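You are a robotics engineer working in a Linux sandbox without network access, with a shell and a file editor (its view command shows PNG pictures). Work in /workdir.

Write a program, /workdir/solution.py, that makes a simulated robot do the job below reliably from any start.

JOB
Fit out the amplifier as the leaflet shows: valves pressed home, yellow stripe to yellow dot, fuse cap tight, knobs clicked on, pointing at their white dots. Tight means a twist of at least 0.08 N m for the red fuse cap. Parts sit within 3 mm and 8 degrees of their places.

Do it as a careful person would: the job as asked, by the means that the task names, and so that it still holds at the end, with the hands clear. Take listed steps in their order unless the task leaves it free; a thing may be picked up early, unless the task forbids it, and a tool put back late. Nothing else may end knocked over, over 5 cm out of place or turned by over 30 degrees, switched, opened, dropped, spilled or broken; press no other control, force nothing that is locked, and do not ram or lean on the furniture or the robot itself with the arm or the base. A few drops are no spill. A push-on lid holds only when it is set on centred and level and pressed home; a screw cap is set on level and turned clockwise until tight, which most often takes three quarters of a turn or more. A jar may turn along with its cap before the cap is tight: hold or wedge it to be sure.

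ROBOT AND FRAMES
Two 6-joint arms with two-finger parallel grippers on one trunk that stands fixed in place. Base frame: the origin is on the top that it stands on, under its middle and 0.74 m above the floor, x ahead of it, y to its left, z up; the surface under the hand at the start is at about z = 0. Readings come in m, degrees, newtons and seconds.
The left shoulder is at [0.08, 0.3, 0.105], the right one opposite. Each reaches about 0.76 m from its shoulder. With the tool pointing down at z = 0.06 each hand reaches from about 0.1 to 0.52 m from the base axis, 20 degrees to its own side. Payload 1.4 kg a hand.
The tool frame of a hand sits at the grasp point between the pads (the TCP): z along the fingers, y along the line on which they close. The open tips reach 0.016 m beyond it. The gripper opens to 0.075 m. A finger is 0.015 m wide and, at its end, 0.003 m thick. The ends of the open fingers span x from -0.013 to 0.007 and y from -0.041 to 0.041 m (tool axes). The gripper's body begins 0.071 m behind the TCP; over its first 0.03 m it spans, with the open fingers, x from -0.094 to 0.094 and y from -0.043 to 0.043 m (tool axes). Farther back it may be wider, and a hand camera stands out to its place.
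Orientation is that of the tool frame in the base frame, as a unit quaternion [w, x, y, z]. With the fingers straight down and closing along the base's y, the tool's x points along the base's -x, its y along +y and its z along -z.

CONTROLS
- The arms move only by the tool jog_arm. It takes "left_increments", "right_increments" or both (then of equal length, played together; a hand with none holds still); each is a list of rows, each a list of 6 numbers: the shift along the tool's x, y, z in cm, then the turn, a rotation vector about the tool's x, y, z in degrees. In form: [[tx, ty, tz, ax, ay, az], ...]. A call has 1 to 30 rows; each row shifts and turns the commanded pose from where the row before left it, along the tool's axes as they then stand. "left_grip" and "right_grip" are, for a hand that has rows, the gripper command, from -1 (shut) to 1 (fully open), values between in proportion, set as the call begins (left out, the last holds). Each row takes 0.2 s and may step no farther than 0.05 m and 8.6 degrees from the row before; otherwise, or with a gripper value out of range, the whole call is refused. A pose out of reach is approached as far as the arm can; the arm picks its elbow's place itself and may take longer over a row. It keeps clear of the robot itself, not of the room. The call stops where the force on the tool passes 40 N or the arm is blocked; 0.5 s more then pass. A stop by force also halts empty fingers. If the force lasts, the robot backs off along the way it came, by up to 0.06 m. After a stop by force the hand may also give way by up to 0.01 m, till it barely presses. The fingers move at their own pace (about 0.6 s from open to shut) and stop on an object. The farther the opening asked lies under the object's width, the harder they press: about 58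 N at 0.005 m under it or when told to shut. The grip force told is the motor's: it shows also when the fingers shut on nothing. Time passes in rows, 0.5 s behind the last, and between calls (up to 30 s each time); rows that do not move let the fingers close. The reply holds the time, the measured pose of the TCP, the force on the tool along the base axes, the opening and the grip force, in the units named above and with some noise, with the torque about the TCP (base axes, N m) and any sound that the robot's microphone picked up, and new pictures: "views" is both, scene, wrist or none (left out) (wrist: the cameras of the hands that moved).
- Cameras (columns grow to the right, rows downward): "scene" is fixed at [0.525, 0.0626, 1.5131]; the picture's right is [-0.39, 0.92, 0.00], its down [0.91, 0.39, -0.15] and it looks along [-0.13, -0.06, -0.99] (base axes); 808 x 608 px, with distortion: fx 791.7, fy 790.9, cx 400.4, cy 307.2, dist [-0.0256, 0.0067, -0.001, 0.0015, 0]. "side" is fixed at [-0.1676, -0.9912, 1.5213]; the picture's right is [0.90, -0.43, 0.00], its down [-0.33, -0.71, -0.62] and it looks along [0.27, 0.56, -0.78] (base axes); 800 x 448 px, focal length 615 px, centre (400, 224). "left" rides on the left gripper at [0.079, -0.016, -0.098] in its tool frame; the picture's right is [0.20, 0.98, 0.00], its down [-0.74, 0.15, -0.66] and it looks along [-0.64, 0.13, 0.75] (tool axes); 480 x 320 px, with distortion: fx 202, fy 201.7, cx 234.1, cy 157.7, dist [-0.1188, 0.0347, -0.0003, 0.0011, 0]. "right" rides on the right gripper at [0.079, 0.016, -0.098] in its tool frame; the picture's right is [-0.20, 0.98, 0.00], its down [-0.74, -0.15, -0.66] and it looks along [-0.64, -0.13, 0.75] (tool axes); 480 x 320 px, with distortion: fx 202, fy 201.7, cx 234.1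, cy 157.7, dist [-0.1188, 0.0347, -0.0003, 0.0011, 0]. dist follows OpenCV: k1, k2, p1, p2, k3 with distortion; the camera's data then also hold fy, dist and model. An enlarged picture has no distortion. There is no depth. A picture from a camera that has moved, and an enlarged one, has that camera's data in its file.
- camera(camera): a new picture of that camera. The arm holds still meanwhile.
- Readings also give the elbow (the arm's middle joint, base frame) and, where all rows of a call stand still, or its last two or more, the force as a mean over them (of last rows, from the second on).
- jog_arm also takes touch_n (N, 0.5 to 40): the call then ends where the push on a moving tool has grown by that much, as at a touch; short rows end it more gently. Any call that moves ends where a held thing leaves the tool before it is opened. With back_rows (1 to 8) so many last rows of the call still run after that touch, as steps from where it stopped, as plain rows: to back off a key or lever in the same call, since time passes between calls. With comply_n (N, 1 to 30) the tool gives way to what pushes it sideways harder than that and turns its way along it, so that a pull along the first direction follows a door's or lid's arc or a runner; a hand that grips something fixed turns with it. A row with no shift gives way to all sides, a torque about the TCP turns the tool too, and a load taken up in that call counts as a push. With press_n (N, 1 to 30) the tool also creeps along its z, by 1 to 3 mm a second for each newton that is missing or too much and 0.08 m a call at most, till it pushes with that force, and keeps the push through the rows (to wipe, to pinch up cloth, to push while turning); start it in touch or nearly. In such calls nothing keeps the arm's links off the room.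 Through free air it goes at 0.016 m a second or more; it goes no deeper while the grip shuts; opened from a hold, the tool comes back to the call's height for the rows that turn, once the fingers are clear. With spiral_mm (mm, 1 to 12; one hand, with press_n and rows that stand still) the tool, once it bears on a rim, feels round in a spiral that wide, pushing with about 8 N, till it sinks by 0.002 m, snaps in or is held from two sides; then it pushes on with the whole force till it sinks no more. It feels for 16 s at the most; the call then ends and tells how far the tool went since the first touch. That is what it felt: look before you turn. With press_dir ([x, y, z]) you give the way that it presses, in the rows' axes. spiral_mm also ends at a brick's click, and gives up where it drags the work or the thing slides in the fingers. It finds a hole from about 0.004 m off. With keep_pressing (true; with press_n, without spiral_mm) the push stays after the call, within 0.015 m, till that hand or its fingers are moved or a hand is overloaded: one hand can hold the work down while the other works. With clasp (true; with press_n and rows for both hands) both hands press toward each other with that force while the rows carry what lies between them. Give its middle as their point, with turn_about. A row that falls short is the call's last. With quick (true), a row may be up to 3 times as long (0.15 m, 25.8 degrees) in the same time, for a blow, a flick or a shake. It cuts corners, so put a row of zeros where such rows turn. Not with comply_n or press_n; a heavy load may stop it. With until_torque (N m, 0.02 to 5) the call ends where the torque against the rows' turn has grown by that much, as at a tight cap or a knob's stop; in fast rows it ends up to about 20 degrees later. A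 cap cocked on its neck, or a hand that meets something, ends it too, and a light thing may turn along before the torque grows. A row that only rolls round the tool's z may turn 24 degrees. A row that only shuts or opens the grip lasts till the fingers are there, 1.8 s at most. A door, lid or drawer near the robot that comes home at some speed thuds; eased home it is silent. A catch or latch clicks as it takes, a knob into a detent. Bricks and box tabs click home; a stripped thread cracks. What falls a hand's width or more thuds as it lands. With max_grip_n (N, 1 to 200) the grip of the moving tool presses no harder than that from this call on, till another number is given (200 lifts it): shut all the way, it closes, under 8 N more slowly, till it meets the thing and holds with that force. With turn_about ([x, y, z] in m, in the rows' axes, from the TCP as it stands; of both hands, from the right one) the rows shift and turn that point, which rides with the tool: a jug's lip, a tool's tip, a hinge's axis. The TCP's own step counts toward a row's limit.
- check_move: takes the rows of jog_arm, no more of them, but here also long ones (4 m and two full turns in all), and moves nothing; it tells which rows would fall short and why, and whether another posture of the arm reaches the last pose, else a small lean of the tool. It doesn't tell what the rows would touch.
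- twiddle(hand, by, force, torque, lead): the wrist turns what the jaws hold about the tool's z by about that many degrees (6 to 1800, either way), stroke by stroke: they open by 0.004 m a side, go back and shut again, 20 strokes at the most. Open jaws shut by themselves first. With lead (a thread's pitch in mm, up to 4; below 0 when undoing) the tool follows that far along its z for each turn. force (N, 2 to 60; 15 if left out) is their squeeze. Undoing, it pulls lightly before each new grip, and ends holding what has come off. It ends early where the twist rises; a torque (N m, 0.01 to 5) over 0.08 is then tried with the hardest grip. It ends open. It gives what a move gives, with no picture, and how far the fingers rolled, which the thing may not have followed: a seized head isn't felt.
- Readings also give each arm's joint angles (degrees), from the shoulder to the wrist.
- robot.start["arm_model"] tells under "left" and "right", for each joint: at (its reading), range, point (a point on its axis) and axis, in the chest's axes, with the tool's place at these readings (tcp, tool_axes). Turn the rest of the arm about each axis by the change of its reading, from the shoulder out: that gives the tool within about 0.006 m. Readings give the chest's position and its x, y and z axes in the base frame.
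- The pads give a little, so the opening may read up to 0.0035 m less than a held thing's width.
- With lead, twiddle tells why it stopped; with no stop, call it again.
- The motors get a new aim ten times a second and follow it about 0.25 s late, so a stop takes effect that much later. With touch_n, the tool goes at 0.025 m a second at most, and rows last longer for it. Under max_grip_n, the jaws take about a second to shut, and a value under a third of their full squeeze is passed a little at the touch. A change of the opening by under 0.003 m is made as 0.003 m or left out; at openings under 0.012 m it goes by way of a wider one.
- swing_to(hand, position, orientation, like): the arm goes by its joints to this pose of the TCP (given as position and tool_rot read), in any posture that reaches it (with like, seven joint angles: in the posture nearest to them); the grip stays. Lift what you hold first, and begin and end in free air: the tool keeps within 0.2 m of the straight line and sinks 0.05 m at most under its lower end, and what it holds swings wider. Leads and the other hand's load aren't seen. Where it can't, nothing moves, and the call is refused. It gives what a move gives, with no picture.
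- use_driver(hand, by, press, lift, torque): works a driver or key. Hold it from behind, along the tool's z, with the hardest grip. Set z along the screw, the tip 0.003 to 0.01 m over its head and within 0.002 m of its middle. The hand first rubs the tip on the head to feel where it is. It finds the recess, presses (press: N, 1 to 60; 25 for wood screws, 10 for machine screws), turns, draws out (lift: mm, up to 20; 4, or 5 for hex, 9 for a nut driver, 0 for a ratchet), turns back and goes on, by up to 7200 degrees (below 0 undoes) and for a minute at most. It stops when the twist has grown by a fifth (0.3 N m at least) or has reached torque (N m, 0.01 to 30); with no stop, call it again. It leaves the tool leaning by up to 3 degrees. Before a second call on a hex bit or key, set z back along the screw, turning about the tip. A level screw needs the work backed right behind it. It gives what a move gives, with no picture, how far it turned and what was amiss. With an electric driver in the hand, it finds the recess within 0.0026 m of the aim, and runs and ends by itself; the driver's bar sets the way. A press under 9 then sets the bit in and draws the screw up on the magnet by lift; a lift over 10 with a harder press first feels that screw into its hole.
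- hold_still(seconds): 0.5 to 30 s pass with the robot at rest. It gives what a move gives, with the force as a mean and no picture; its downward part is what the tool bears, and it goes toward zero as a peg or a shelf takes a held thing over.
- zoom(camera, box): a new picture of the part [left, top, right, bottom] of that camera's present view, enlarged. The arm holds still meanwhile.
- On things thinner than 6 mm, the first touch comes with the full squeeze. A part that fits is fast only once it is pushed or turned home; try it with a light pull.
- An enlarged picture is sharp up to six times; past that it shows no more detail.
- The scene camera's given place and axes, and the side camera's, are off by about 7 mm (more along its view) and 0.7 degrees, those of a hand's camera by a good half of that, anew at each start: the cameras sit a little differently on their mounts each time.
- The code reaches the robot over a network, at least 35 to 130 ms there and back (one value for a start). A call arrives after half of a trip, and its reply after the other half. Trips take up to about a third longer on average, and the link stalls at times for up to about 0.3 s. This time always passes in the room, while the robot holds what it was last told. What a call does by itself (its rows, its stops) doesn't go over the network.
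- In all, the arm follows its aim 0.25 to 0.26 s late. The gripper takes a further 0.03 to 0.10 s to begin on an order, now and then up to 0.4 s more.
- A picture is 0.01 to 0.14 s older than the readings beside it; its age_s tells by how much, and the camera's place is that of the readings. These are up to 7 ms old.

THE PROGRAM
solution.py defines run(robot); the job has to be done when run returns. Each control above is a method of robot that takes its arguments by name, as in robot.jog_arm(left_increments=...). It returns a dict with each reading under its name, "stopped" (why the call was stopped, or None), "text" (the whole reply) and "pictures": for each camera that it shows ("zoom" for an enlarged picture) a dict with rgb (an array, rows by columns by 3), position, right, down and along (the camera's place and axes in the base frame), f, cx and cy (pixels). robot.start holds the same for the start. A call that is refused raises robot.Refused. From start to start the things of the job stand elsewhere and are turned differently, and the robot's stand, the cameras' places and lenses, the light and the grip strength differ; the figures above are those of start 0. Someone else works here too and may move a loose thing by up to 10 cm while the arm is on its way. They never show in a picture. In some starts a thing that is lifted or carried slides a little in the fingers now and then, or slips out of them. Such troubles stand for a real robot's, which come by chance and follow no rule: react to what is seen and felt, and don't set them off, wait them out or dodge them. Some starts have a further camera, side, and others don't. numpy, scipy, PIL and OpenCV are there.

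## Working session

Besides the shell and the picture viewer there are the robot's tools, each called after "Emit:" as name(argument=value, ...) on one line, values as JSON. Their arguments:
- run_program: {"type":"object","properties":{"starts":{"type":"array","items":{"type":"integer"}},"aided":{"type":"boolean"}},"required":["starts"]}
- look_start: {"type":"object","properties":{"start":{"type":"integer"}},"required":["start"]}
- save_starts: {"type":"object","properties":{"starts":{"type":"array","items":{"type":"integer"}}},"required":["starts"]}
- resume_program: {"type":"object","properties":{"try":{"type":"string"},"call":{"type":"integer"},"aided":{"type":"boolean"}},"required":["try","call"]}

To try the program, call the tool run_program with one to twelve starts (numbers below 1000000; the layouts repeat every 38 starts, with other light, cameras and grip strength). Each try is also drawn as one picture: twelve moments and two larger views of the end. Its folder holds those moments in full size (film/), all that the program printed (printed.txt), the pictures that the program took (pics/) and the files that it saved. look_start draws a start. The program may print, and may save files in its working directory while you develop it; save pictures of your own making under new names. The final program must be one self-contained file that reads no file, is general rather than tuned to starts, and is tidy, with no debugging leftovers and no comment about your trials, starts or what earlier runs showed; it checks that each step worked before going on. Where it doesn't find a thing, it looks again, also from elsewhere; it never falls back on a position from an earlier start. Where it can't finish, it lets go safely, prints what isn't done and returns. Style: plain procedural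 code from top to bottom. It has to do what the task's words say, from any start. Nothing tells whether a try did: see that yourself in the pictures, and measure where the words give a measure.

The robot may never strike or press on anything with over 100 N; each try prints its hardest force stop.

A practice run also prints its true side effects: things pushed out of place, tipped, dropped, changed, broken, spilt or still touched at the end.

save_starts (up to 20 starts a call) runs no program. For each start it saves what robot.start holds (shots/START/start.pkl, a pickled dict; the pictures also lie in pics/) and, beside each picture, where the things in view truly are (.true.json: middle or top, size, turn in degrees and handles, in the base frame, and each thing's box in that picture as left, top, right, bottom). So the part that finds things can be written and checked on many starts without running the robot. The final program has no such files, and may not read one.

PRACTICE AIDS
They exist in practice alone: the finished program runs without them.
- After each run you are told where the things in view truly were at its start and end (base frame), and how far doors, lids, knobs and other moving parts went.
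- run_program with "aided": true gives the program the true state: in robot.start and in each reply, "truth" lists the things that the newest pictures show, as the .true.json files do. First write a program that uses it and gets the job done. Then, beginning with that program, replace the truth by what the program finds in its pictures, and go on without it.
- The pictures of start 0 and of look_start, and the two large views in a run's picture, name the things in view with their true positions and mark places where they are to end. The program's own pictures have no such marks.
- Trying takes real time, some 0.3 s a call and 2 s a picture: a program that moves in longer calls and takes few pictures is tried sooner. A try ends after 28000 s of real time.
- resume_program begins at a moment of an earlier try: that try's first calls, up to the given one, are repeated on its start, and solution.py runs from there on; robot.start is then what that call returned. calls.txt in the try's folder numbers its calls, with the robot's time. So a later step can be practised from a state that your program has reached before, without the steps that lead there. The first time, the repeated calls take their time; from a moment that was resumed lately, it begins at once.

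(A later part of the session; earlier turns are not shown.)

```bash
cd /workdir; cat src/g_planning.py src/h_survey.py
```

```text
# ---------------------------------------------------------------- choosing grips and places

# Ways to grip each part: at which height, how far toward the fingertips, how wide it is there (mm), and a cost.
GRIPS = {"tall": [(38, 7, 29, 0), (52, 7, 29, 0), (66, 7, 29, 0), (52, 11.5, 29, 1), (11, 11.5, 32, 1)],
         "short": [(38, 7, 28, 0), (38, 11.5, 28, 1), (11, 11.5, 32, 1)],
         "fat": [(58, 5, 44, 0), (58, 11, 44, 1), (11, 11.5, 32, 1.5)],
         "can": [(52, 7, 39, 0), (67, 7, 39, 0)],
         "fuse": [(28, 11, 6, 0)], "cap": [(19, 9, 26, 0)], "knob": [(12, 9, 24, 0)]}
SQUEEZE = {"tall": 50, "short": 50, "fat": 50, "can": 11, "fuse": 18, "cap": 25, "knob": 50}  # N
STEPS = 36
SPINS = np.arange(STEPS) * 2 * np.pi / STEPS
TILTS = np.array([0, 10, 20, 32, 45, 56, 67, 78, 90, 105, 120, 135, 148]) * DEG
MARKED = VALVES + ("knob",)  # parts whose spin matters
FINGERTIP = 17.5 * MM * UP
# How far above its seat a part first touches the chassis, and where else it may catch on the way down (mm).
LEDGES = {"tall": (13,), "short": (13,), "fat": (13,), "can": (72, 35, 14), "fuse": (18,), "cap": (17, 7), "knob": (12,)}


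def grip_families(kind):
    """For each way to grip a part: tool poses in its frame by azimuth and tilt, the width, and the cost."""
    families = []
    for height, depth, width, cost in GRIPS[kind]:
        grips = shift(height * MM * UP) @ turn(1, np.pi + np.r_[TILTS, -TILTS[1:]]) @ shift(-depth * MM * UP)
        balls = np.vstack([finger_balls((width + 1) * MM), body_balls("left")])
        grips = grips[(solid_distance(SOLIDS[kind], carry(grips, balls[:, :3])) > balls[:, 3]).all(1)]
        families.append((turn(2, SPINS)[:, None] @ grips, width * MM, cost))
    return families


def backed_off(hand, kind, poses, grips):
    """Tool poses from which open fingers slide straight onto a part; pitched outward where the wrist needs it."""
    down, across = np.maximum(-grips[..., 2, 2], 1e-3), np.maximum(length(grips[..., :2, 2]), 1e-3)
    over_top = (HEIGHT[kind] + 10 * MM + 6 * MM * across - carry(grips, FINGERTIP)[..., 2]) / down
    distance = np.minimum(over_top, (GRIPS[kind][0][2] / 2 + 12) * MM / across + 10 * MM)
    plain = poses @ grips @ shift(np.multiply.outer(-distance, UP))
    tip = carry(plain, FINGERTIP)
    pivot = shift(tip) @ turn(2, np.arctan2(*(tip - shoulder(hand)).T[1::-1]).T)
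    pitched = pivot @ turn(1, -12 * DEG) @ inverse(pivot) @ plain
    return np.where((joints_for(hand, plain)[1] > 5 * DEG)[..., None, None], plain, pitched)


def grip_costs(hand, item, poses, grips, rise, opening):
    """How awkward it is to take or leave a part at poses with grips; infinite where it cannot be done.

    The part has to `rise` straight up, and the fingers need room to stand at an `opening`.
    """
    poses, grips = np.broadcast_arrays(poses, grips)
    tools = poses @ grips
    costs, able = np.full(tools.shape[:-2], np.inf), nominal_joints(hand, tools)[1] & (tools[..., 2, 2] < 0.3)
    able &= (carry(tools, body_balls(hand)[:, :3])[..., 2] > 0.01).all(-1)
    tools, backed = tools[able], backed_off(hand, item.kind, poses[able], grips[able])
    joints, room = joints_for(hand, np.stack([tools, backed, lifted(tools, rise)]))
    room = np.minimum(room, 82 * DEG - np.abs(joints[..., 4])).min(0)
    free = np.where((room > 2.5 * DEG) & (np.ptp(joints, axis=0).max(-1) < 50 * DEG), np.inf, 0.0)
    things = [other for other in S.things if other is not item] + arm_things(OTHER[hand], parked(OTHER[hand]))
    for along in (0.0, 1.0, 0.5):
        left = free > MM
        rows = joints[0][left] + along * (joints[1][left] - joints[0][left])
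        free[left] = np.minimum(free[left], clearance(hand, rows, finger_balls(opening), things, 0.012) - 3 * MM * along)
    found = np.maximum(1.5 - room / (7 * DEG), 0) ** 2 + np.maximum(1.6 - free / (5 * MM), 0) ** 2
    for failed in S.shunned:
        apart = length((tools - failed)[..., :3, 3]) / 0.02 + length((tools - failed)[..., :3, 2]) / 0.4
        found += 4 * np.exp(-apart ** 2)
    costs[able] = np.where(free > MM, found, np.inf)
    return costs


def leaving_costs(hand, item, sites, grips, width):
    """Costs, by site, spin and grip, of setting a part down; the first site is its seat in the amplifier."""
    tilt = np.arccos(np.clip(-grips[..., 2, 2], -1, 1))
    costs = []
    for number, site in enumerate(sites):
        poses = site @ turn(2, SPINS) if grips.ndim == 2 else site
        rise = (7 + LEDGES[item.kind][0]) * MM if number == 0 else 0.02
        slant = tilt / (30 * DEG) if number == 0 else tilt / (90 * DEG) * (lean(site) < 1)
        costs.append(grip_costs(hand, item, poses, grips, rise, width + 8 * MM) + slant ** 2)
    return np.array(costs)


def table_spots(item, count):
    """Free places on the table, spread out, the nearest to the amplifier first."""
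    spots = lattice(np.arange(0.16, 0.5, 0.02), np.arange(-0.5, 0.5, 0.02), [0])
    room = gap(spots[:, None] + 0.02 * UP, 0.0, [other for other in S.things if other is not item] + fixed_things(), -1.0, 0.1)
    spots = spots[room > 0.035 + HEIGHT[item.kind] / 2]
    merit, chosen = -length(spots - S.chassis.pose[:3, 3]) - np.abs(spots[:, 1]), []
    while len(chosen) < count and np.isfinite(merit).any():
        chosen.append(spots[merit.argmax()])
        merit[length(spots - chosen[-1]) < 0.07] = -np.inf
    return chosen


def resting_sites(item, choice):
    """Poses in which a part may be set down on its way: none, upright ones, or also lying ones."""
    sites = []
    if choice > 0 and item.kind in VALVES:
        others = [other for other in solid_things(item) if other.kind not in HOLES]
        sites += [hole for hole in holes() if overlap("can", hole, others) < 0]
    elif choice > 0 and item.kind == "fuse":
        sites += [block.pose @ shift(FUSE_HOLE - 14 * MM * UP) for block in S.things if block.kind == "small block"]
    elif choice > 0:
        sites += [shift(spot) for spot in table_spots(item, 6)]
    if choice > 1:
        lying = resting(item.kind, LEANS[item.kind][0] * DEG if item.kind in VALVES else np.pi / 2)
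        sites += [shift(spot) @ turn(2, angle) @ lying for spot in table_spots(item, 5) for angle in SPINS[::6]]
    return sites


def prospects(item, seat, choice):
    """Sites for a part, and the costs of the rest of its way: from each site and spin, and from each grip.

    A valve is seated only once its stripe has shown plainly, in the hand or standing in a block.  So the
    costs by hand and grip come twice: with the stripe's place exactly known, and without.
    """
    sites, families = [seat] + resting_sites(item, choice), grip_families(item.kind)
    costs = np.concatenate([np.stack([leaving_costs(hand, item, sites, grips, width) + cost / 2 for hand in SIDE], 1)
                            for grips, width, cost in families], -1).astype(np.float32)
    spun = np.stack([np.roll(costs, -k, 2) for k in range(STEPS)], 1)  # site, spin, hand, azimuth, tilt
    remaining = np.full((len(sites), STEPS), np.inf, np.float32)
    remaining[0, :1 if item.kind in MARKED else STEPS] = 0
    seating = (spun[0] + remaining[0, :, None, None, None]).min(0)
    cameras = carry(np.concatenate([grips for grips, _, _ in families], 1), S.arm["left"].mount[:3, 3] * [1, 0, 1])
    in_hand = unit(cameras - np.array([16, 0, 11]) * MM)[..., 0] > 0.33
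    toward = [unit(shoulder(nearer_first(site[:3, 3])[0]) - site[:3, 3]) for site in sites]
    on_site = np.array([((site @ turn(2, SPINS))[:, :3, 0] @ way > 0.1) & (lean(site) < 1) for site, way in zip(sites, toward)])
    for _ in range(5):
        detour = (spun[1:] + remaining[1:, :, None, None, None]).min((0, 1), initial=np.inf)
        sure = np.minimum(detour, seating)
        unsure = np.where(in_hand | (item.kind not in VALVES), sure, detour)
        remaining[1:] = 3 + (spun[1:] + np.where(on_site[1:, :, None, None, None], sure, unsure)).min((2, 3, 4))
    return sites, remaining, sure, unsure


def nearer_first(point):
    return sorted(SIDE, key=lambda hand: length(point - shoulder(hand)))


def plan(item, seat):
    """The first grip on the cheapest way to a part's seat, with set-downs and new grips where needed."""
    families, plays = grip_families(item.kind), (7 * MM, 3.5 * MM)
    taking = np.array([[np.hstack([grip_costs(hand, item, item.pose, grips, 0.022, width + 2 * play) + cost / 2
                                   for grips, width, cost in families]) + (play < 5 * MM) for hand in SIDE]
                       for play in plays])
    if not np.isfinite(taking).any():
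        return None
    for choice in range(3):
        _, _, sure, unsure = prospects(item, seat, choice)
        total = taking + (sure if item.mark == "exact" and lean(item.pose) < 1 else unsure)
        if total.min() < taking.min() + 4 + 7 * choice:
            break
    play, hand, azimuth, tilt = np.unravel_index(total.argmin(), total.shape)
    grip, width = [(grip, width) for grips, width, _ in families for grip in grips[azimuth]][tilt]
    route = SimpleNamespace(cost=total.min(), item=item, hand=list(SIDE)[hand], grip=grip, width=width,
                            opening=width + 2 * plays[play], seat=seat, tries=0)
    return route if np.isfinite(route.cost) else None


def choose_place(route):
    """The best pose in which to leave the part as it is now held, and whether that is its seat.

    After two failures the seat is left for another grip, after three only the table will do.
    """
    item, grip = route.item, inverse(S.arm[route.hand].hold)
    for choice in range(3):
        sites, remaining, _, _ = prospects(item, route.seat, choice)
        remaining[1:] = np.minimum(remaining[1:], 99)
        remaining[0] += np.inf if route.tries > 2 or (item.kind in MARKED and item.mark != "exact") else 0
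        remaining[[route.tries > 3 and in_block(item.kind, site) is not None for site in sites]] = np.inf
        total = leaving_costs(route.hand, item, sites, grip, route.width) + remaining
        site, spin = np.unravel_index(total.argmin(), total.shape)
        if total.min() < (4 + 7 * choice if choice < 2 else np.inf):
            return sites[site] @ turn(2, SPINS[spin]), site == 0
    raise Setback(f"there is no place for the {NAMES[item.kind]}")


def in_block(kind, pose):
    """The block in which a part at this pose stands, if any."""
    return next((item for item in S.things if item.kind in HOLES and overlap(kind, lifted(pose, -0.02), [item]) > 0), None)


NAMES = {"tall": "tall valve", "short": "short valve", "fat": "fat valve", "can": "screening can", "fuse": "fuse",
         "cap": "fuse cap", "knob": "knob"}


def seats():
    """The parts' kinds and seats, in the chassis frame, in the order of the leaflet's steps."""
    valves = zip(["tall"] * 4 + ["fat"] + ["short"] * 2, shift(SOCKETS) @ turn(2, -np.pi / 2))
    cans = [("can", shift([x, y, PLATE])) for x, y, _ in SOCKETS[5:]]
    fuse = [("fuse", shift(HOLDER - 18 * MM * UP)), ("cap", shift(HOLDER - 7 * MM * UP))]
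    knobs = [("knob", shift(shaft - 12 * MM * UP) @ turn(2, np.pi / 2)) for shaft in SHAFTS]
    return list(valves) + cans + fuse + knobs


# ---------------------------------------------------------------- taking stock

PARTS = [kind for kind in STOCK if kind not in HOLES]


def close_look(hand, item):
    return look(hand, around(corners(item), 8 * MM))


def forget(item):
    S.things = [other for other in S.things if other is not item]


def refute(item):
    """Forget a thing that was never there, and do not find it there again."""
    forget(item)
    S.ghosts.append(item)


def lookouts(target, distances, flattest):
    """A hand, the nearer if it can, and safe joint readings from which its camera sees a point."""
    for count, farther, enough in ((6000, 0.0, 20), (30000, 0.08, 20), (30000, 0.16, 1)):
        for hand in nearer_first(target):
            balls, things = load_balls(hand), S.things + arm_things(OTHER[hand], parked(OTHER[hand]))
            choices = viewpoints(hand, target, (distances[0], distances[1] + farther), flattest, count)
            choices = choices[lowest(hand, choices, balls) > HEADROOM][:300]
            choices = choices[clearance(hand, choices, balls, things) > 0.03]
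            if len(choices) >= enough:
                park(OTHER[hand])
                return hand, choices
    return None, None


def inspect(item):
    """Look at a part from side after side till its kind, pose and mark are known; forget it if it is not there."""
    hand, choices = lookouts(middle(item), (0.2, 0.32), 65 * DEG)
    item.checked = True
    if not hand:
        return
    band = carry(item.pose, rings(SOLIDS[item.kind][0][2] / MM + 2, [11 if item.kind in VALVES else 17], 24))
    rays = unit(hand_camera(hand, choices)[:, None, :3, 3] - band)
    steps = band[:, None] + rays[:, :, None] * np.geomspace(3 * MM, 0.12, 12)[:, None]
    shown = np.maximum((rays * unit(band - band.mean(0))).sum(-1), 0) ** 0.5
    shown *= gap(steps, 0.0, solid_things(item), 0.0, 0.0) > -MM
    seen, weights = np.zeros(len(band)), np.ones(len(band))
    weights[0] += 20 * (item.mark == "rough")  # the stripe should be there
    views, tipped, found = [], lean(item.pose) > 10 * DEG, False
    while len(views) < 1 + tipped or (item.kind in MARKED and item.mark != "exact" and len(views) < 4 and (
            shown[:, 0].max() > 0.6 > seen[0] if item.mark == "rough" else (shown - seen).max() > 0.5)):
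        best = (np.maximum(shown - seen, 0) @ weights - 0.7 * length(choices - S.arm[hand].aim)).argmax()
        seen = np.maximum(seen, shown[best])
        travel(hand, choices[best])
        views.append(look(hand, around(corners(item), 0.02)))
        kinds = VALVES if item.kind in VALVES and not tipped else [item.kind]
        trials = [thing(kind, item.pose, stands_for=item) for kind in kinds]
        scores = [refit(trial, views, 2 * MM, slack(item) * (len(views) > 1)) for trial in trials]
        item.kind, item.pose = kinds[np.argmax(scores)], trials[np.argmax(scores)].pose
        score = max(scores) if max(scores) > 0.6 else settle(item, views, 2.5 * MM, slack(item))
        before = item.pose
        found = item.kind in MARKED and any([measure_spin(item, view) for view in views])
        steps = -round(heading(inverse(before) @ item.pose) / (15 * DEG))
        shown, seen, weights[0] = np.roll(shown, steps, 1), np.roll(seen, steps), 1 + 20 * (item.mark == "rough")
    if not found and (item.mark == "unseen" or seen[0] > 0.6):
        hidden = ndimage.gaussian_filter1d(seen, 3, mode="wrap").argmin()
        item.pose, item.mark = item.pose @ turn(2, hidden * 15 * DEG), "unseen"
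    log('inspect', item.kind, len(views), [round(v, 2) for v in scores], round(score, 2), item.mark, getattr(item, 'profile', 0), versus(item, views[-1]))  # dev
    if score < 0.3:
        refute(item)


def scan(views):
    """Add the missing things that these views show."""
    find(views, HOLES, 0.4)
    find(views, PARTS, 0.5)
    if any(map(missing, VALVES)):
        find_in_holes(views)
    find(views, PARTS, 0.38, steep=True)
    log('scan', views[0].camera, ' '.join('%s%d' % (item.kind[:2], 100 * getattr(item, 'score', 0)) for item in S.things if item.kind in PARTS and not item.checked), 'missing', [kind for kind in STOCK if missing(kind)])  # dev


def inspect_new():
    for item in sorted((item for item in S.things if item.kind in PARTS and not item.checked), key=lambda item: -item.pose[1, 3]):
        inspect(item)


def overview(swing=125):
    """Take stock with the scene camera, the arms out of the way, and look closely at what is new; returns the view."""
    for hand in SIDE:
        park(hand, swing)
    views = [look("scene")]
    for hand in filter(lambda hand: S.arm[hand].held, SIDE):
        S.arm[hand].held.pose = held_pose(hand)
    for item in solid_things(*(arm.held for arm in S.arm.values())):
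        if item.kind in STOCK and not item.home and in_sight(views[0], corners(item), solid_things(item)).mean() > 0.5:
            trial = thing(item.kind, item.pose, stands_for=item)
            score = refit(trial, [closer(views, item)], 1.5 * MM)
            if score < 0.3 or length(middle(trial) - middle(item)) > 6 * MM:
                log('gone', item.kind, round(score, 2), length(middle(trial) - middle(item)) * 1000, versus(item))  # dev
                forget(item)
    scan(views)
    if swing == 125:
        map_clutter(views[0])
    inspect_new()
    return views[0]


def survey(kinds=tuple(STOCK)):
    """Take stock; while things of these kinds are missing, look again from elsewhere."""
    view = overview()
    if any(map(missing, kinds)):
        overview(50)
    spots = lattice(np.arange(0.08, 0.66, 0.18), np.arange(-0.6, 0.65, 0.2), [0.02])
    hidden = [1 - in_sight(view, spot + rings(60, [0]), solid_things() + fixed_things()).mean() for spot in spots]
    for spot in spots[np.argsort(length(spots - S.chassis.pose[:3, 3]) - hidden)]:
        hand, choices = lookouts(spot, (0.3, 0.4), 45 * DEG) if any(map(missing, kinds)) else (None, None)
        if hand:
            travel(hand, choices[length(choices - S.arm[hand].aim).argmin()])
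            scan([look(hand)])
            inspect_new()
    S.ghosts = S.ghosts if not any(map(missing, kinds)) else []
    map_clutter(view)
```

```bash
cd /workdir; cat src/i_handling.py src/y_setup.py src/z_run.py
```

```text
# ---------------------------------------------------------------- taking and leaving parts

def held_pose(hand):
    return tool(hand) @ S.arm[hand].hold


def measure_hold(hand):
    """Look how the part sits in the fingers.

    The picture tells little of depth, so the part keeps the height at which it was gripped unless it has plainly slid.
    """
    arm, item = S.arm[hand], S.arm[hand].held
    if not holds(hand, arm.route.width - 3 * MM):
        raise Setback(f"the {NAMES[item.kind]} has slipped from the fingers")
    item.pose = held_pose(hand)
    view = look(hand, around(corners(item), 0.012))
    frame = tool_at(hand, view.joints)
    level, scale = frame @ turn(1, arm.upward), np.repeat([MM, DEG], 3)
    firm = fit_outline(thing(item.kind, frame @ arm.gripped), [view], level, scale * (1.5, 0.7, 0.05, 1, 2, 1))
    pivots = (0,) if firm[1] > 0.55 else (0, -20, 20, -40, 40)
    slid = max((fit_outline(thing(item.kind, frame @ turn(1, pivot * DEG) @ arm.gripped), [view], level,
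                            scale * (4, 0.7, 4, 1, 9, 1)) for pivot in pivots), key=lambda fit: fit[1])
    moved = length(carry(slid[0], CORNERS[item.kind]) - carry(firm[0], CORNERS[item.kind])).max()
    has_slid = slid[1] > max(firm[1] + (0.03 if moved > 6 * MM else 0.1), 0.45)
    item.pose = slid[0] if has_slid else firm[0]
    log('hold', round(firm[1], 2), round(slid[1], 2), 'apart %.1f' % (moved * 1000), 'SLID' * bool(has_slid), 'moved', (inverse(frame) @ item.pose - arm.gripped)[:3, 3] * 1000, to_vector(inverse(frame) @ item.pose @ inverse(arm.gripped))[3:] / DEG, 'w %.1f' % (arm.opening * 1000), versus(item, view))  # dev
    if item.kind in MARKED:
        measure_spin(item, view)
        log('  spin', item.mark, item.profile)  # dev
    arm.hold = inverse(frame) @ item.pose
    arm.gripped = arm.hold if has_slid else arm.gripped @ turn(2, heading(inverse(arm.gripped) @ arm.hold))


def holds(hand, width):
    """Whether the fingers stand as far apart as something of this width would keep them."""
    return S.arm[hand].opening > max(width - 7 * MM, 2 * MM)


def reach_for(hand, item, grip, opening):
    """Bring the open fingers round a part, after a last look at it."""
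    park(OTHER[hand])
    if opening < S.arm[hand].asked:
        set_jaws(hand, opening)
    S.shunned.append(item.pose @ grip)  # till it has worked
    travel(hand, joints_for(hand, backed_off(hand, item.kind, item.pose, grip))[0])
    set_jaws(hand, opening)
    expected, view = middle(item), close_look(hand, item)
    score = settle(item, [view], 1.5 * MM)
    log('reach', item.kind, hand, round(score, 2), (middle(item) - expected) * 1000, versus(item, view))  # dev
    if score < 0.3 or length(middle(item) - expected) > 8 * MM:
        raise Setback(f"the {NAMES[item.kind]} is not where it was")
    ready, grasp = backed_off(hand, item.kind, item.pose, grip), item.pose @ grip
    for pose in [ready] + list(between(ready, grasp, 0.02)):
        glide(hand, pose)
        miss = steer(hand, pose, FINGERTIP / 2, 1 * MM)
        if miss > 3 * MM:
            raise Setback(f"something is in the fingers' way, {miss / MM:.0f} mm off")
    S.shunned.pop()


def shut(hand, kind, width):
    """Close the fingers on a part and check that they hold it."""
    arm, opening = S.arm[hand], S.arm[hand].asked
    set_jaws(hand, 0.0, SQUEEZE[kind])
    send(hand, [arm.aim] * 2)
    if not holds(hand, width) or arm.opening > width + 4 * MM:
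        log('  shut at', arm.opening * 1000)  # dev
        S.shunned.append(tool(hand))
        set_jaws(hand, opening)
        raise Setback(f"the fingers did not close on the {NAMES[kind]}")


def pick_up(route):
    hand, item, arm = route.hand, route.item, S.arm[route.hand]
    item.checked = False
    reach_for(hand, item, route.grip, route.opening)
    shut(hand, item.kind, route.width)
    if item.mark == "exact" and lean(item.pose) > 1:  # closing fingers may roll a lying valve
        item.mark = "rough"
    arm.held, arm.hold, item.checked = item, inverse(route.grip), True
    arm.hold[[0, 2], 3] = (inverse(tool(hand)) @ item.pose)[[0, 2], 3]
    arm.gripped, arm.upward = arm.hold, np.arctan2(*tool(hand)[2, [0, 2]])
    arm.refuge, arm.route = lifted(tool(hand), 0.022), route
    glide(hand, arm.refuge)
    measure_hold(hand)


def hover(hand, pose):
    """Bring the held part to a pose, and note how far the joints' aim has to lead them for that."""
    arm, target = S.arm[hand], pose @ inverse(S.arm[hand].hold)
    glide(hand, target)
    steer(hand, target, arm.hold[:3, 3])
    arm.bias = arm.aim - joints_for(hand, target)[0]


def aim_for(hand, pose, force=0.0):
    """The joint aim with which the held part, held up at a pose, presses down with a force."""
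    arm = S.arm[hand]
    return bearing(hand, pose @ inverse(arm.hold), arm.hold[:3, 3], force) + arm.bias


def offset(hand, pose):
    return (held_pose(hand) - pose)[:3, 3]


def tap(hand, pose, depth, first=()):
    """Lower the held part lightly from just over a pose to some depth under it."""
    force = 1.5 if S.arm[hand].held.kind == "can" else 4
    send(hand, [*first] + [aim_for(hand, lifted(pose, 4 * MM))] * 2 + [aim_for(hand, lifted(pose, -depth), force)] * 2, 0.12)


def feel_height(hand, goal, ledge):
    """Touch down beside the socket's hole to learn how low the valve truly hangs."""
    arm, beside = S.arm[hand], shift(8 * MM * goal[:3, 0]) @ lifted(goal, ledge)
    hover(hand, lifted(beside, 6 * MM))
    tap(hand, beside, 3 * MM)
    error = offset(hand, beside)[2] + 0.5 * MM
    log('  felt', offset(hand, beside) * 1000, S.reply[hand + '_force'])  # dev
    send(hand, [aim_for(hand, lifted(beside, error + 5 * MM))], 0.12)
    if error > -4.5 * MM:
        arm.gripped = arm.hold = arm.hold @ shift(-error * UP)


def seek(hand, goal, ledge, depth):
    """Tap round about, at the likeliest place first, till the held part sinks some depth past a ledge.

    Returns the goal, moved sideways to where the part went in.
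    """
    hover(hand, lifted(goal, ledge + 4 * MM))
    places = lattice(*[np.arange(-7, 7.1, 0.5) * MM] * 2, [0])
    odds = (1 + (length(places) / (2.5 * MM)) ** 2) ** -2.5
    near = np.exp(-(length(places[:, None] - places) / (1.5 * MM)) ** 4)
    drift, aims = np.zeros(3), []
    for _ in range(20):
        target = places[(near @ odds).argmax()]
        tap(hand, shift(target - drift) @ lifted(goal, ledge), depth, aims)
        reached = offset(hand, goal) * [1, 1, 0]
        log('  tap', round(ledge * 1000), target[:2] * 1000, offset(hand, goal) * 1000, S.reply[hand + '_force'])  # dev
        if offset(hand, goal)[2] < ledge - depth:
            return shift(reached) @ goal
        drift += 0.4 * (reached - target)
        odds *= 1 - 0.8 * np.exp(-(length(places - reached) / (1.5 * MM)) ** 4)
        aims = [aim_for(hand, shift(reached) @ lifted(goal, ledge + 5 * MM))]
    send(hand, aims, 0.12)
    raise Setback(f"the {NAMES[S.arm[hand].held.kind]} does not go in")


def sink(hand, goal, height, force):
    """Press the held part lightly toward a height over its goal; returns the height that it gets to."""
    send(hand, [aim_for(hand, lifted(goal, height), force)] * 2, 0.12)
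    log('  sink', round(height * 1000), force, offset(hand, goal) * 1000, S.reply[hand + '_force'], S.reply.get('heard', ''))  # dev
    return offset(hand, goal)[2]


def relax(hand):
    send(hand, [S.arm[hand].joints] * 2, 0.3)


def find_key(hand, goal):
    """Turn a valve to and fro till the key of its spigot drops into the slot; returns the goal so turned."""
    for angle in (0, 6, -6, -12, 12, 18, 24, -18, -24, -30, 30):
        turned = goal @ turn(2, angle * DEG)
        if sink(hand, turned, 5 * MM, 9) < 6.8 * MM:
            return turned
    S.arm[hand].held.mark = "unseen"
    raise Setback("the valve's key does not find its slot")


def press_home(hand, goal):
    """Push a valve or a knob in, harder if need be, till it snaps home."""
    free, S.clicked = offset(hand, goal)[2], False
    for force in (20, 25, 30):
        try:
            sink(hand, goal, offset(hand, goal)[2], force)
        except Setback as trouble:
            log('  stop', str(trouble)[:100], S.clicked)  # dev
        relax(hand)
        log('  relaxed', offset(hand, goal) * 1000, to_vector(inverse(goal) @ held_pose(hand))[3:] / DEG)  # dev
        if S.clicked or offset(hand, goal)[2] < free - 3 * MM:
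            return
    raise Setback(f"the {NAMES[S.arm[hand].held.kind]} does not snap home")


def let_go(hand, opening, pose):
    """Open the fingers and draw them off the part, which stays at a pose."""
    arm, item = S.arm[hand], S.arm[hand].held
    relax(hand)
    set_jaws(hand, opening)
    arm.refuge = backed_off(hand, item.kind, held_pose(hand), inverse(arm.hold))
    arm.held, item.pose = None, pose
    glide(hand, arm.refuge)


def carry_over(hand, pose, height):
    """Take the held part to some height over a pose, and look again how it is held."""
    log('put', S.arm[hand].held.kind, pose[:3, 3] * 1000, 'lean', round(lean(pose) / DEG), 'tilt', round(np.arccos(-S.arm[hand].hold[2, 2]) / DEG))  # dev
    travel(hand, joints_for(hand, lifted(pose, height) @ inverse(S.arm[hand].hold))[0])
    measure_hold(hand)


def set_aside(hand, pose, opening, regardless):
    """Leave the held part in a hole of a block or on the table; if `regardless`, even where it stops short."""
    item, block = S.arm[hand].held, in_block(S.arm[hand].held.kind, pose)
    carry_over(hand, pose, 20 * MM)
    if block:
        trial, view = thing(block.kind, block.pose, stands_for=block), look(hand)
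        score = refit(trial, [view], 1.5 * MM)
        log('  block', round(score, 2), round(colour_match(trial, [view]), 2), (trial.pose @ inverse(block.pose) @ pose - pose)[:3, 3] * 1000, versus(trial, view))  # dev
        if score < 0.18:
            raise Setback(f"the {block.kind} is not where it was")
        if score > 0.4:
            pose, block.pose = trial.pose @ inverse(block.pose) @ pose, trial.pose
        pose = seek(hand, pose, 13.5 * MM, 6 * MM)
    else:
        hover(hand, lifted(pose, 5 * MM))
    if sink(hand, pose, 0.0, 2.5) > 8 * MM and not regardless:
        raise Setback(f"the {NAMES[item.kind]} does not go down")
    item.checked = lean(pose) < 1 and (item.kind not in VALVES or item.mark == "exact") and not regardless
    let_go(hand, opening, shift(offset(hand, pose) * [1, 1, 0]) @ pose)


def insert(hand, seat, opening):
    """Fit the held part into its seat, let go, and check that it is there."""
    item, goal = S.arm[hand].held, seat
    ledges = np.array(LEDGES[item.kind]) * MM
    carry_over(hand, seat, ledges[0] + 7 * MM)
    if item.kind in VALVES:
        feel_height(hand, seat, ledges[0])
    for ledge in ledges:
        goal = seek(hand, goal, ledge, 3 * MM)
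    if item.kind in VALVES:
        goal = find_key(hand, goal)
    elif sink(hand, goal, 0.0, 3) > 4 * MM:
        raise Setback(f"the {NAMES[item.kind]} does not go down")
    if item.kind in MARKED:
        press_home(hand, goal)
    seat, item.home = lifted(seat, -4 * MM * (item.kind == "fuse")), True
    let_go(hand, opening, seat)
    view = close_look(hand, item)
    score = refit(item, [view], 0.7 * MM, 2 * MM)
    spun = item.kind in MARKED and measure_spin(item, view) and item.profile  # dev
    log('seated', round(score, 2), to_vector(inverse(seat) @ item.pose) * np.repeat([1000, 1 / DEG], 3), spun, versus(item, view))  # dev
    if score < 0.25 or abs(item.pose[2, 3] - seat[2, 3]) > 4 * MM:
        item.home = item.checked = False
        raise Setback(f"the {NAMES[item.kind]} is not in its seat")
    item.pose = seat


def put_down(route):
    """Leave the held part in its seat if this grip allows, else where a better grip can be had."""
    route.tries += 1
    pose, seated = choose_place(route)
    S.shunned.append(pose @ inverse(S.arm[route.hand].hold))
    if seated:
        insert(route.hand, pose, route.width + 8 * MM)
    else:
        set_aside(route.hand, pose, route.width + 8 * MM, route.tries > 3)
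    S.shunned.pop()


def stroke_for(cap):
    """The hand and the longest run of grips through which it can turn the cap clockwise."""
    grips, width, _ = grip_families("cap")[0]
    runs = []
    for hand in SIDE:
        costs = grip_costs(hand, cap, lifted(cap.pose, -4.5 * MM), grips, 5 * MM, width + 9 * MM)
        for tilt in range(grips.shape[1]):
            for first in range(STEPS):
                azimuths = (first - np.arange(16)) % STEPS
                run = costs[azimuths, tilt]
                for count in range(3, np.isfinite(np.cumsum(run)).sum() + 1):
                    runs.append((np.log(count - 1.5) - 0.3 * run[:count].max() - grips[0, tilt, 2, 2] * 2, hand, grips[azimuths[:count], tilt]))
    if not runs:
        raise Setback("there is no room to turn the fuse cap")
    return max(runs, key=lambda run: run[0])[1:]


def screw_on(cap):
    """Turn the cap, stroke by stroke, till the fingers slip on it."""
    hand, grips = stroke_for(cap)
    arm, width, seat = S.arm[hand], GRIPS["cap"][0][2] * MM, cap.pose
    reach_for(hand, cap, grips[0], width + 9 * MM)
    stroke, lags = 10 * (len(grips) - 1), []
    log('stroke', hand, stroke, 'tilt', np.arccos(-grips[0, 2, 2]) / DEG)  # dev
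    for turned in range(0, 2200, stroke):
        heights = seat[2, 3] - np.minimum(turned + 10 * np.arange(len(grips)), 1080) / 360 * 1.5 * MM
        poses = lifted(cap.pose, heights - cap.pose[2, 3]) @ grips
        joints = joints_for(hand, poses)[0]
        if turned:
            send(hand, list(joints[::-2]) + [joints[0]] * 2, 0.8)
            steer(hand, poses[0], FINGERTIP / 2, 1 * MM)
        shut(hand, "cap", width)
        send(hand, [bearing(hand, pose, FINGERTIP / 2, 2) for pose in [*poses[2:-1:2], poses[-1], poses[-1]]], 0.7)
        lags.append(to_vector(tool(hand) @ inverse(poses[-1]))[5])
        log('  lag', turned + stroke, round(lags[-1] / DEG, 2), S.reply[hand + '_torque'], S.reply[hand + '_grasp_force'], S.reply.get('heard', ''))  # dev
        set_jaws(hand, width + 9 * MM)
        if len(lags) > 3 and min(lags[-2:]) > np.median(lags[:-2]) + 0.8 * DEG:
            break
    glide(hand, backed_off(hand, "cap", cap.pose, grips[-1]))
    cap.pose = lifted(seat, -4.5 * MM)
    view, before = close_look(hand, cap), cap.pose
    score = refit(cap, [view], 0.7 * MM, 2 * MM)
    log('screwed', round(score, 2), (cap.pose - before)[:3, 3] * 1000, versus(cap, view))  # dev
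    cap.pose, S.tight = before, True


# ---------------------------------------------------------------- the job

PATIENCE = 7  # setbacks with one part before giving up


def set_up(robot):
    S.robot, S.things, S.shunned, S.ghosts, S.random = robot, [], [], [], np.random.default_rng(0)
    S.lens, S.clicked, S.tight = robot.start["pictures"], False, False
    S.scene_pose = stated_pose(S.lens["scene"])
    S.arm = {hand: SimpleNamespace(errors=USUAL_ERRORS.copy(), sightings=[], held=None, asked=0.075, refuge=None,
                                   mount=inverse(read_pose(robot.start, hand))
                                   @ stated_pose(robot.start["pictures"][hand])) for hand in SIDE}
    take_in(robot.start)
    for arm in S.arm.values():
        arm.aim = arm.joints


def rise(hand):
    """Lift the hand from among the parts at the start and swing it out of the way."""
    aim = S.arm[hand].aim
    pose, swing = link_frames(hand, aim)[6], turn(2, aim[0])
    aims = []
    for share in np.linspace(0.2, 1, 5):
        raised = swing @ turn(1, -35 * DEG * share) @ inverse(swing) @ pose
        raised[:3, 3] = pose[:3, 3] + 0.13 * share * UP
        aims.append(nominal_joints(hand, raised)[0])
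    send(hand, aims + [np.r_[aim[0], parked(hand)[1:]], parked(hand), parked(hand)])


def find_chassis():
    """Fix the frame: find the chassis and the leaflet, and locate the scene camera against the chassis."""
    for swing in (125, 90, 60):
        view = look("scene")
        rough, _ = socket_pattern(view, shift([0.4, 0, 0]), 0.4, np.arange(0, 360, 2) * DEG)
        close = look("scene", corners(thing("chassis", rough)))
        pose = chassis_from(close, rough, 0.03)
        located = pose is not None and locate_camera(close, pose, (0.01, 0.7 * DEG))
        if located:
            S.chassis, S.scene_pose, view.pose = thing("chassis", pose), located[0], located[0]
            S.things = [S.chassis, thing("leaflet", find_leaflet(view))]
            return
        for hand in SIDE:
            park(hand, swing - 30)
    raise Setback("the amplifier is not to be seen")


def draw_back(hand):
    """Get a hand clear after a setback, and see whether it still holds its part."""
    arm = S.arm[hand]
    if arm.held:
        send(hand, [arm.aim] * 4)
        if not holds(hand, arm.route.width - 3 * MM):
            log('LOST', arm.held.kind)  # dev
            forget(arm.held)
            arm.held = None
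    if arm.refuge is not None and length((tool(hand) - arm.refuge)[:3, 3]) > 6 * MM:
        refuge, arm.refuge = arm.refuge, None
        glide(hand, refuge)


def next_route(kind, seat):
    """A way to the seat for one of the loose parts of a kind, standing ones first."""
    inspect_new()
    if missing(kind):
        survey([kind])
    for item in sorted((item for item in S.things if item.kind == kind and not item.home), key=lambda item: lean(item.pose)):
        route = plan(item, seat)
        if route:
            log('=== leg', kind, route.hand, 'cost %.1f' % route.cost, 'at', middle(item) * 100, 'lean', round(lean(item.pose) / DEG), item.mark, 'tilt', round(np.arccos(-route.grip[2, 2]) / DEG), 'h', round(carry(route.grip, 7 * MM * UP)[2] * 1000), 'open', round(route.opening * 1000), 't', round(S.reply['t']))  # dev
            return route
    raise Setback(f"no {NAMES[kind]} can be reached")


def fitted(kind, seat):
    return next((item for item in S.things
                 if item.home and item.kind == kind and length((item.pose - seat)[:2, 3]) < 5 * MM), None)


def fit_part(kind, seat):
    """Bring one part of a kind to a seat, with new grips where needed and a new look round after each setback."""
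    trouble, setbacks = None, 0
    for _ in range(24):
        try:
            if trouble:
                for hand in SIDE:
                    draw_back(hand)
                survey([kind])
                trouble = None
            checkpoint('leg')  # dev
            holding = [arm.route for arm in S.arm.values() if arm.held]
            if holding:
                put_down(holding[0])
            elif not fitted(kind, seat):
                pick_up(next_route(kind, seat))
            elif kind == "cap" and not S.tight:
                screw_on(fitted(kind, seat))
            else:
                return
        except Setback as error:
            log('SETBACK', str(error)[:150])  # dev
            trouble, setbacks = error, setbacks + 1
            if setbacks > PATIENCE:
                raise
    raise Setback(f"no grip takes the {NAMES[kind]} to its seat")


def prepare():
    for hand in SIDE:
        rise(hand)
    find_chassis()
    for hand in SIDE:
        calibrate(hand)
        park(hand)
    checkpoint('cal')  # dev
    survey()


def withdraw(hand):
    """Put down what a hand still holds, and park it."""
    arm = S.arm[hand]
    for _ in range(4):
        try:
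            draw_back(hand)
            if arm.held:
                arm.route.tries = max(arm.route.tries, 2)
                put_down(arm.route)
            return park(hand)
        except Setback as trouble:
            print(trouble)


def run(robot):
    set_up(robot)
    steps = seats()
    try:
        prepare()
        while steps:
            kind, seat = steps[0]
            fit_part(kind, S.chassis.pose @ seat)
            steps.pop(0)
    except Setback as trouble:
        print(f"Stopped: {trouble}. Not fitted: {', '.join(NAMES[kind] for kind, _ in steps)}.")
    for hand in SIDE:
        withdraw(hand)
```

```bash
cd /workdir; cat dev/harness.py dev/full.py dev/x1.py tools/build.sh tools/res.sh tools/lg.sh
```

```text
# ======== development harness (not in the final program)
import pickle, time, traceback, os, glob, re
np.set_printoptions(precision=1, suppress=True, linewidth=200)
LOG = open('log.txt', 'w')
def log(*a):
    print(re.sub(r'np\.float\d+|np\.', '', ' '.join(['[%d]' % getattr(S, 'calls', 0)] + [('%.2f' % x if isinstance(x, (float, np.floating)) else str(x)) for x in a])), file=LOG, flush=True)
WALL = {}
class Counted:
    def __init__(self, robot):
        self.robot, self.start, self.Refused = robot, robot.start, robot.Refused
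    def __getattr__(self, name):
        def call(**k):
            S.calls += 1
            t0 = time.time(); r = getattr(self.robot, name)(**k)
            w = WALL.setdefault(name, [0, 0]); w[0] += 1; w[1] += time.time() - t0
            if r.get('truth'):
                S.truth = r['truth']
                for t in S.truth:
                    if 'chassis' in t['name']: S.true_chassis = t
            if r.get('stopped') or r.get('heard') not in (None, 'snap'): log('  !!', name, r.get('stopped'), r.get('heard'))
            return r
        return call
def checkpoint(name):
    pickle.dump({k: v for k, v in vars(S).items() if k != 'robot'}, open(f'ck_{S.calls}.pkl', 'wb'))
def restore(robot, path):
    vars(S).update(pickle.load(open('/workdir/' + path, 'rb')))
    S.robot = Counted(robot)
TRUE_NAME = {'tall':'tall v','fat':'fat v','short':'short v','can':'screen','knob':'knob','cap':'fuse cap','large block':'large','small block':'small','fuse':'cartr'}
def snap(it, view):
    w = SimpleNamespace(**vars(view)); w.rgb = view.rgb.astype(np.uint8); w.colours = {}
    os.makedirs('v', exist_ok=True)
    pickle.dump((w, it.kind, it.pose, [(o.kind, o.pose) for o in solid_things(it) if length(o.pose[:3, 3] - it.pose[:3, 3]) > .008 or o.kind != it.kind], getattr(S, 'truth', None)), open('v/%d.pkl' % S.calls, 'wb'))
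def versus(it, view=None):
    if view: snap(it, view)
    if not getattr(S, 'truth', None) or not hasattr(S, 'true_chassis'): return ''
    c = S.true_chassis; F = S.chassis.pose @ inverse(shift([*c['centre'][:2], 0]) @ turn(2, c['yaw'] * DEG))
    mine = carry(it.pose, [0, 0, (HEIGHT[it.kind] - .013 * (it.kind in VALVES)) / 2])
    T = [t for t in S.truth if TRUE_NAME[it.kind] in t['name']]
    if not T: return '| no truth'
    t = min(T, key=lambda t: length(carry(F, np.array(t['centre'])) - mine))
    s = '| err %s lean %.0f/%.0f' % ((mine - carry(F, np.array(t['centre']))) * 1000, lean(it.pose) / DEG, t['tilt'])
    if it.kind in MARKED and lean(it.pose) < .2: s += ' spin %.0f' % (wrap(heading(it.pose) - heading(F) - (t['yaw'] + (90 if it.kind == 'knob' else -90)) * DEG) / DEG)
    return s
def keep(name, o):
    pickle.dump(o, open(name + '.pkl', 'wb'))
PATIENCE = 4
def work(kinds=PARTS):
    try:
        for kind, seat in seats():
            if kind in kinds:
                fit_part(kind, S.chassis.pose @ seat)
                if S.reply['t'] > 2600: raise Setback('too long')
    except Setback as e: print('GAVE UP', e); log('GAVE UP', e)
    for hand in SIDE: withdraw(hand)
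def begin(robot):
    S.calls = 0; set_up(Counted(robot)); S.truth = robot.start.get('truth')
    for t in S.truth or []:
        if 'chassis' in t['name']: S.true_chassis = t
def guarded(f):
    t0 = time.process_time()
    try: f()
    except Exception:
        log(traceback.format_exc()); print(traceback.format_exc()[-300:])
    checkpoint('end'); log('END t', S.reply['t'], 'cpu', time.process_time() - t0, {k: (n, round(w)) for k, (n, w) in WALL.items()})
def run(robot):
    begin(robot)
    guarded(lambda: (prepare(), work()))
def self_probe():
    rise('left'); rise('right'); out = []; rng = np.random.default_rng(1)
    for hand in ('left', 'right'):
      for home in (parked(hand, 60), parked(hand, 0), parked(hand, -40)):
        send(hand, [home] * 2)
        q = rng.uniform(LOW + 2 * DEG, HIGH - 2 * DEG, (30000, 6)); q[:, 2] = np.maximum(q[:, 2], -55 * DEG); q[:, 4] = np.clip(q[:, 4], -80 * DEG, 80 * DEG)
        b = np.vstack([finger_balls(.075), body_balls(hand)]); fr = link_frames(hand, q); P = carry(fr[6], b[:, :3])
        own = np.minimum((solid_distance(SOLIDS['upper arm'], carry(inverse(fr[1]) @ fr[6], b[:, :3])) - b[:, 3]).min(1), gap(P, b[:, 3], fixed_things(), -1, .1))
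        ok = (own < .01) & (own > -.03) & (fr[6][:, 2, 3] > 0) & (fr[6][:, 2, 3] < .3) & (fr[6][:, 2, 2] < .3) & (fr[6][:, 0, 3] > 0)
        for t in q[ok][:90 if hand == 'left' else 40]:
            path = np.vstack([np.linspace(home, home + .5 * (t - home), 8)[:-1], np.linspace(home + .5 * (t - home), t, 24)])
            T = link_frames(hand, path)[6]
            rows = (to_vector(inverse(T[:-1]) @ T[1:]) * np.repeat([100, 1 / DEG], 3)).tolist()
            try: r = S.robot.check_move(**{hand + '_increments': rows})['text']
            except S.robot.Refused as e: r = 'REFUSED ' + str(e)
            out.append((hand, path, r))
        keep('probe', out)
      send(hand, [parked(hand)] * 2)
def cap_probe():
    for hand in SIDE: rise(hand)
    find_chassis()
    lf = S.things[1]; look('scene', carry(lf.pose, [[-.21, 0, 0], [.21, .3, 0], [.21, 0, 0], [-.21, .3, 0]]))
    look('scene', carry(lf.pose, [[-.21, 0, 0], [0, .15, 0]])); look('scene', carry(lf.pose, [[0, 0, 0], [.21, .15, 0]]))
    calibrate('right'); park('right')
    views = [look('scene')]; scan(views); map_clutter(views[0])
    for it in S.things: it.checked = True
    global SIDE_ALL
    gc = grip_costs
    globals()['grip_costs'] = lambda hand, *a: gc(hand, *a) + (np.inf if hand == 'left' else 0)
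    C = S.chassis.pose; fuse, cap = [C @ s for k, s in seats() if k in ('fuse', 'cap')]
    r = next_route('fuse', fuse); pick_up(r); put_down(r)
    r = next_route('cap', cap); pick_up(r); h = r.hand; it = r.item
    carry_over(h, cap, .024); goal = seek(h, cap, .017, .003); checkpoint('on')
    def tell(name):
        v = close_look(h, it); it.pose = held_pose(h)
        log(name, offset(h, cap) * 1000, [(t['name'][:9], t['centre'], t['yaw']) for t in S.truth if 'fuse' in t['name']], S.reply[h + '_force'], S.reply[h + '_torque'])
    hover(h, lifted(cap, .009)); goal = cap
    for F in (2, 5, 9, 13, 17):
        sink(h, goal, .004, F); tell('F%d' % F)
    relax(h); tell('relaxed'); checkpoint('r')
    for a in (20, 40):
        sink(h, goal @ turn(2, -a * DEG), .004, 3); tell('turn %d' % a)
    let_go(h, .035); tell('free'); checkpoint('free')
def run(robot):
    S.calls = 0; set_up(Counted(robot)); S.truth = robot.start.get('truth')
    for t in S.truth or []:
        if 'chassis' in t['name']: S.true_chassis = t
    guarded(cap_probe if S.true_chassis['centre'][0] > .38 else self_probe)
#!/bin/sh
# build.sh [dev script]: concatenate the modules (plus harness and a dev main) into solution.py; without one, drop the "# dev" lines
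cd /workdir
if [ -n "$1" ]; then cat src/[a-z]_*.py dev/harness.py dev/$1.py > solution.py; else cat src/[a-z]_*.py | grep -v '# dev$' > solution.py; fi
python3 -m py_compile solution.py && wc -l solution.py
#!/bin/sh
# res.sh <run folder> <call> [code]: build a program that goes on from that checkpoint
cd /workdir
cat > dev/_res.py <<EOT
def run(robot):
    restore(robot, 'runs/$1/ck_$2.pkl'); S.truth = robot.start.get('truth') or S.truth
    guarded(lambda: (${3:-work()}))
EOT
tools/build.sh _res
#!/bin/sh
# lg.sh <run folder> [from call] [to call]: the log, shortened
awk -v a=${2:-0} -v b=${3:-99999} '/^\[[0-9]+\]/{n=substr($1,2)+0} n>=a&&n<=b' /workdir/runs/$1/log.txt | grep -v '^  File\|^    ' | sed 's/  */ /g; s/\[ /[/g; s/ \]/]/g; s/<run_path>.//; s/[()]//g' | cut -c1-${W:-170}
```

```bash
cd /workdir; grep -n "cap\|fuse" runs/028_start38/log.txt | head -30 | cut -c1-200; echo; tools/lg.sh 029_start38 | tail -20; ls runs/029_start38/pics | head -30; ls runs/024_start4*/ | head -30; cat tools/lay.py
```

```text
13:[139] inspect fuse 1 [(0.64)] 0.64 spun True 0 | err [-1.7 -0.1 -0. ] lean 0/0
14:[141] inspect cap 1 [(0.78)] 0.78 spun True 0 | err [-2.  0. -0.] lean 0/0
204:[763] === leg fuse right cost 2.2 at [ 33.6 -26.5   2. ] lean 0 tilt 20 h 32 open 20 t 1166
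205:[767] reach fuse right 0.67 [-1.  -2.8  0. ] | err [-2.7 -2.9  0. ] lean 0/0
207:[777] put fuse [348.1  51.2  56. ] lean 0 tilt 20
216:[792] === leg cap right cost 0.4 at [ 23.9 -30.1   1.3] lean 0 tilt 20 h 21 open 40 t 1212
217:[795] reach cap right 0.76 [0.6 0.4 0. ] | err [-1.4  0.5  0. ] lean 0/0
219:[806] put cap [348.1  51.2  67. ] lean 0 tilt 19
242:[838] SETBACK the fuse cap does not go in
243:[840] put cap [240.  40.   0.] lean 0 tilt 21
247:[856] inspect cap 1 [(0.79)] 0.79 spun True 0 | err [-0.9 -1.1 -0. ] lean 0/0
248:[856] === leg cap left cost 0.1 at [23.6  3.6  1.3] lean 0 tilt 0 h 21 open 40 t 1335
249:[859] reach cap left 0.74 [0.2 0.3 0. ] | err [-0.8 -0.8  0. ] lean 0/0
251:[876] put cap [348.1  51.2  67. ] lean 0 tilt 1
274:[909] SETBACK the fuse cap does not go in
275:[911] put cap [240.  40.   0.] lean 0 tilt 0
279:[930] inspect cap 1 [(0.78)] 0.78 spun True 0 | err [-0.5 -0.7  0. ] lean 0/0
280:[930] === leg cap left cost 0.1 at [23.1  3.7  1.3] lean 0 tilt 0 h 21 open 40 t 1456
281:[933] reach cap left 0.74 [ 0.4  0.7 -0. ] | err [-0.1 -0.   0. ] lean 0/0
283:[943] put cap [348.1  51.2  67. ] lean 0 tilt 1
306:[972] SETBACK the fuse cap does not go in
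307:[974] put cap [240.  40.   0.] lean 0 tilt 1
311:[991] inspect cap 1 [(0.78)] 0.78 spun True 0 | err [-0.9 -0.7  0. ] lean 0/0
312:[991] === leg cap left cost 0.1 at [23.7  3.8  1.3] lean 0 tilt 0 h 21 open 40 t 1566
313:[994] reach cap left 0.76 [0.1 0.9 0. ] | err [-0.7  0.2  0. ] lean 0/0
315:[1004] put cap [348.1  51.2  67. ] lean 0 tilt 1
338:[1033] SETBACK the fuse cap does not go in
339:[1035] put cap [240.  40.   0.] lean 0 tilt 1
343:[1056] inspect cap 1 [(0.78)] 0.78 spun True 0 | err [-0.5 -0.8 -0. ] lean 0/0
344:[1056] === leg cap left cost 0.1 at [23.8  4.   1.3] lean 0 tilt 0 h 21 open 40 t 1682

[70] scan scene ca74 ca74 ca74 ta71 fu70 sh69 ta68 ta64 fa63 kn61 kn60 kn52 sh74 ta69 missing []
[70] === leg fuse right cost 2.2 at [33.7 -26.5 2.] lean 0 tilt 20 h 32 open 20 t 68
[73] reach fuse right 0.64 [-1.8 -3. -0.] | err [-3.4 -2.8 -0.] lean 0/0
[83] hold 0.43 0.42 apart 1.3 moved [-0.7 -0.4 0.3] [0.2 0.2 -0.] w 5.1 | err [-3.5 -4.6 0.2] lean 1/0
[83] put fuse [348.1 51.2 56.] lean 0 tilt 20
[85] hold 0.38 0.39 apart 1.5 moved [-0.7 -0.4 0.3] [0.3 0.7 -0.1] w 5.1 | err [1.6 0.4 -1.6] lean 0/1
[93] tap 18 [0. 0.] [-1.2 -0.9 15.9] [-1.0, -0.6, 5.0]
[94] tap 18 [0.5 0.5] [-0.7 -0.7 15.6] [-1.4, -1.1, 4.0]
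[95] tap 18 [0.5 0.5] [-0. 0.6 15.8] [0.4, 0.5, 5.3]
[96] tap 18 [1.5 -0.5] [1.9 -1.9 4.3] [-0.2, 0.2, 0.2]
[97] sink 0 3 [0.4 0. -3.6] [0.6, 0.9, 2.5] 
[101] seated 0.66 [-0.1 -0.4 0.1 0. 0. 0.] False | err [-1. -0.4 0.1] lean 0/0
[101] === leg cap right cost 0.4 at [24. -30.1 1.3] lean 0 tilt 20 h 21 open 40 t 135
[104] reach cap right 0.04 [2.3 -4. 0.] | err [-12.8 -91.9 0.] lean 0/0
[104] Traceback most recent call last:
Setback: the fuse cap is not where it was

[104] END t 140.90 cpu 31.43 {'jog_arm': 48, 71, 'zoom': 56, 44}
000_left.json
000_left.png
000_right.json
000_right.png
000_scene.json
000_scene.png
000_side.json
000_side.png
005_zoom.json
005_zoom.png
006_zoom.json
006_zoom.png
007_zoom.json
007_zoom.png
008_zoom.json
008_zoom.png
009_zoom.json
009_zoom.png
014_zoom.json
014_zoom.png
016_zoom.json
016_zoom.png
018_zoom.json
018_zoom.png
021_zoom.json
021_zoom.png
023_zoom.json
023_zoom.png
025_zoom.json
025_zoom.png
runs/024_start40/:
calls.txt
ck_cal.pkl
film
film.png
log.txt
pics
printed.txt
solution.py
views.pkl

runs/024_start41/:
calls.txt
ck_cal.pkl
film
film.png
log.txt
pics
printed.txt
solution.py
views.pkl

runs/024_start42/:
calls.txt
ck_cal.pkl
film
film.png
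log.txt
pics
printed.txt
import json,glob,pickle,sys
import numpy as np, cv2
def things(i):
    th={}
    for f in glob.glob(f'/workdir/shots/{i}/pics/*.true.json'):
        for t in json.load(open(f))['things']:
            th[(t['name'],tuple(t['centre']))]=t
    return list(th.values())
if __name__=='__main__':
  tiles=[]
  for i in range(38):
    S=330
    im=np.full((300,480,3),255,np.uint8)
    P=lambda x,y:(int(240-y*S),int(260-x*S))
    for sy in(.3,-.3):
        cv2.circle(im,P(.06,sy),10,(0,0,0),-1);cv2.circle(im,P(.06,sy),int(.5*S),(200,200,200),1)
    cv2.circle(im,P(0,0),8,(0,0,0),1)
    n=0
    for t in things(i):
        c=t['centre'];a=np.radians(t['yaw']);s=t['size'];nm=t['name']
        u=np.array([np.cos(a),np.sin(a)]);v=np.array([-u[1],u[0]])
        if 'chassis' in nm or 'block' in nm:
            pts=[np.array(c[:2])+u*s[0]/2*p+v*s[1]/2*q for p,q in((1,1),(1,-1),(-1,-1),(-1,1))]
            cv2.polylines(im,[np.array([P(*p) for p in pts])],True,(0,120,0) if 'chas' in nm else (0,120,200),1)
            if 'chas' in nm:
                cv2.line(im,P(*pts[0]),P(*pts[3]),(0,0,0),5)
        else:
            n+=1
            col={'tall':(0,0,0),'fat ':(0,100,180),'shor':(0,0,255),'scre':(150,150,150),'crea':(0,200,200),'red ':(255,0,255),'cart':(255,0,0)}.get(nm[:4],(0,255,0))
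            if t['tilt']>30:
                cv2.line(im,P(*(np.array(c[:2])+v*s[2]/2)),P(*(np.array(c[:2])-v*s[2]/2)),col,4)
            else: cv2.circle(im,P(*c[:2]),max(2,int(s[0]/2*S)),col,-1)
    cv2.putText(im,f'{i} n={n}',(5,20),0,.6,(0,0,0),2);cv2.rectangle(im,(0,0),(479,299),(0,0,0),1)
    tiles.append(im)
  tiles+=[tiles[0]*0]*2
  for k in(0,20):
    cv2.imwrite(f'view/lay{k}.png',np.vstack([np.hstack(tiles[k+r*4:k+r*4+4]) for r in range(5)]))
```

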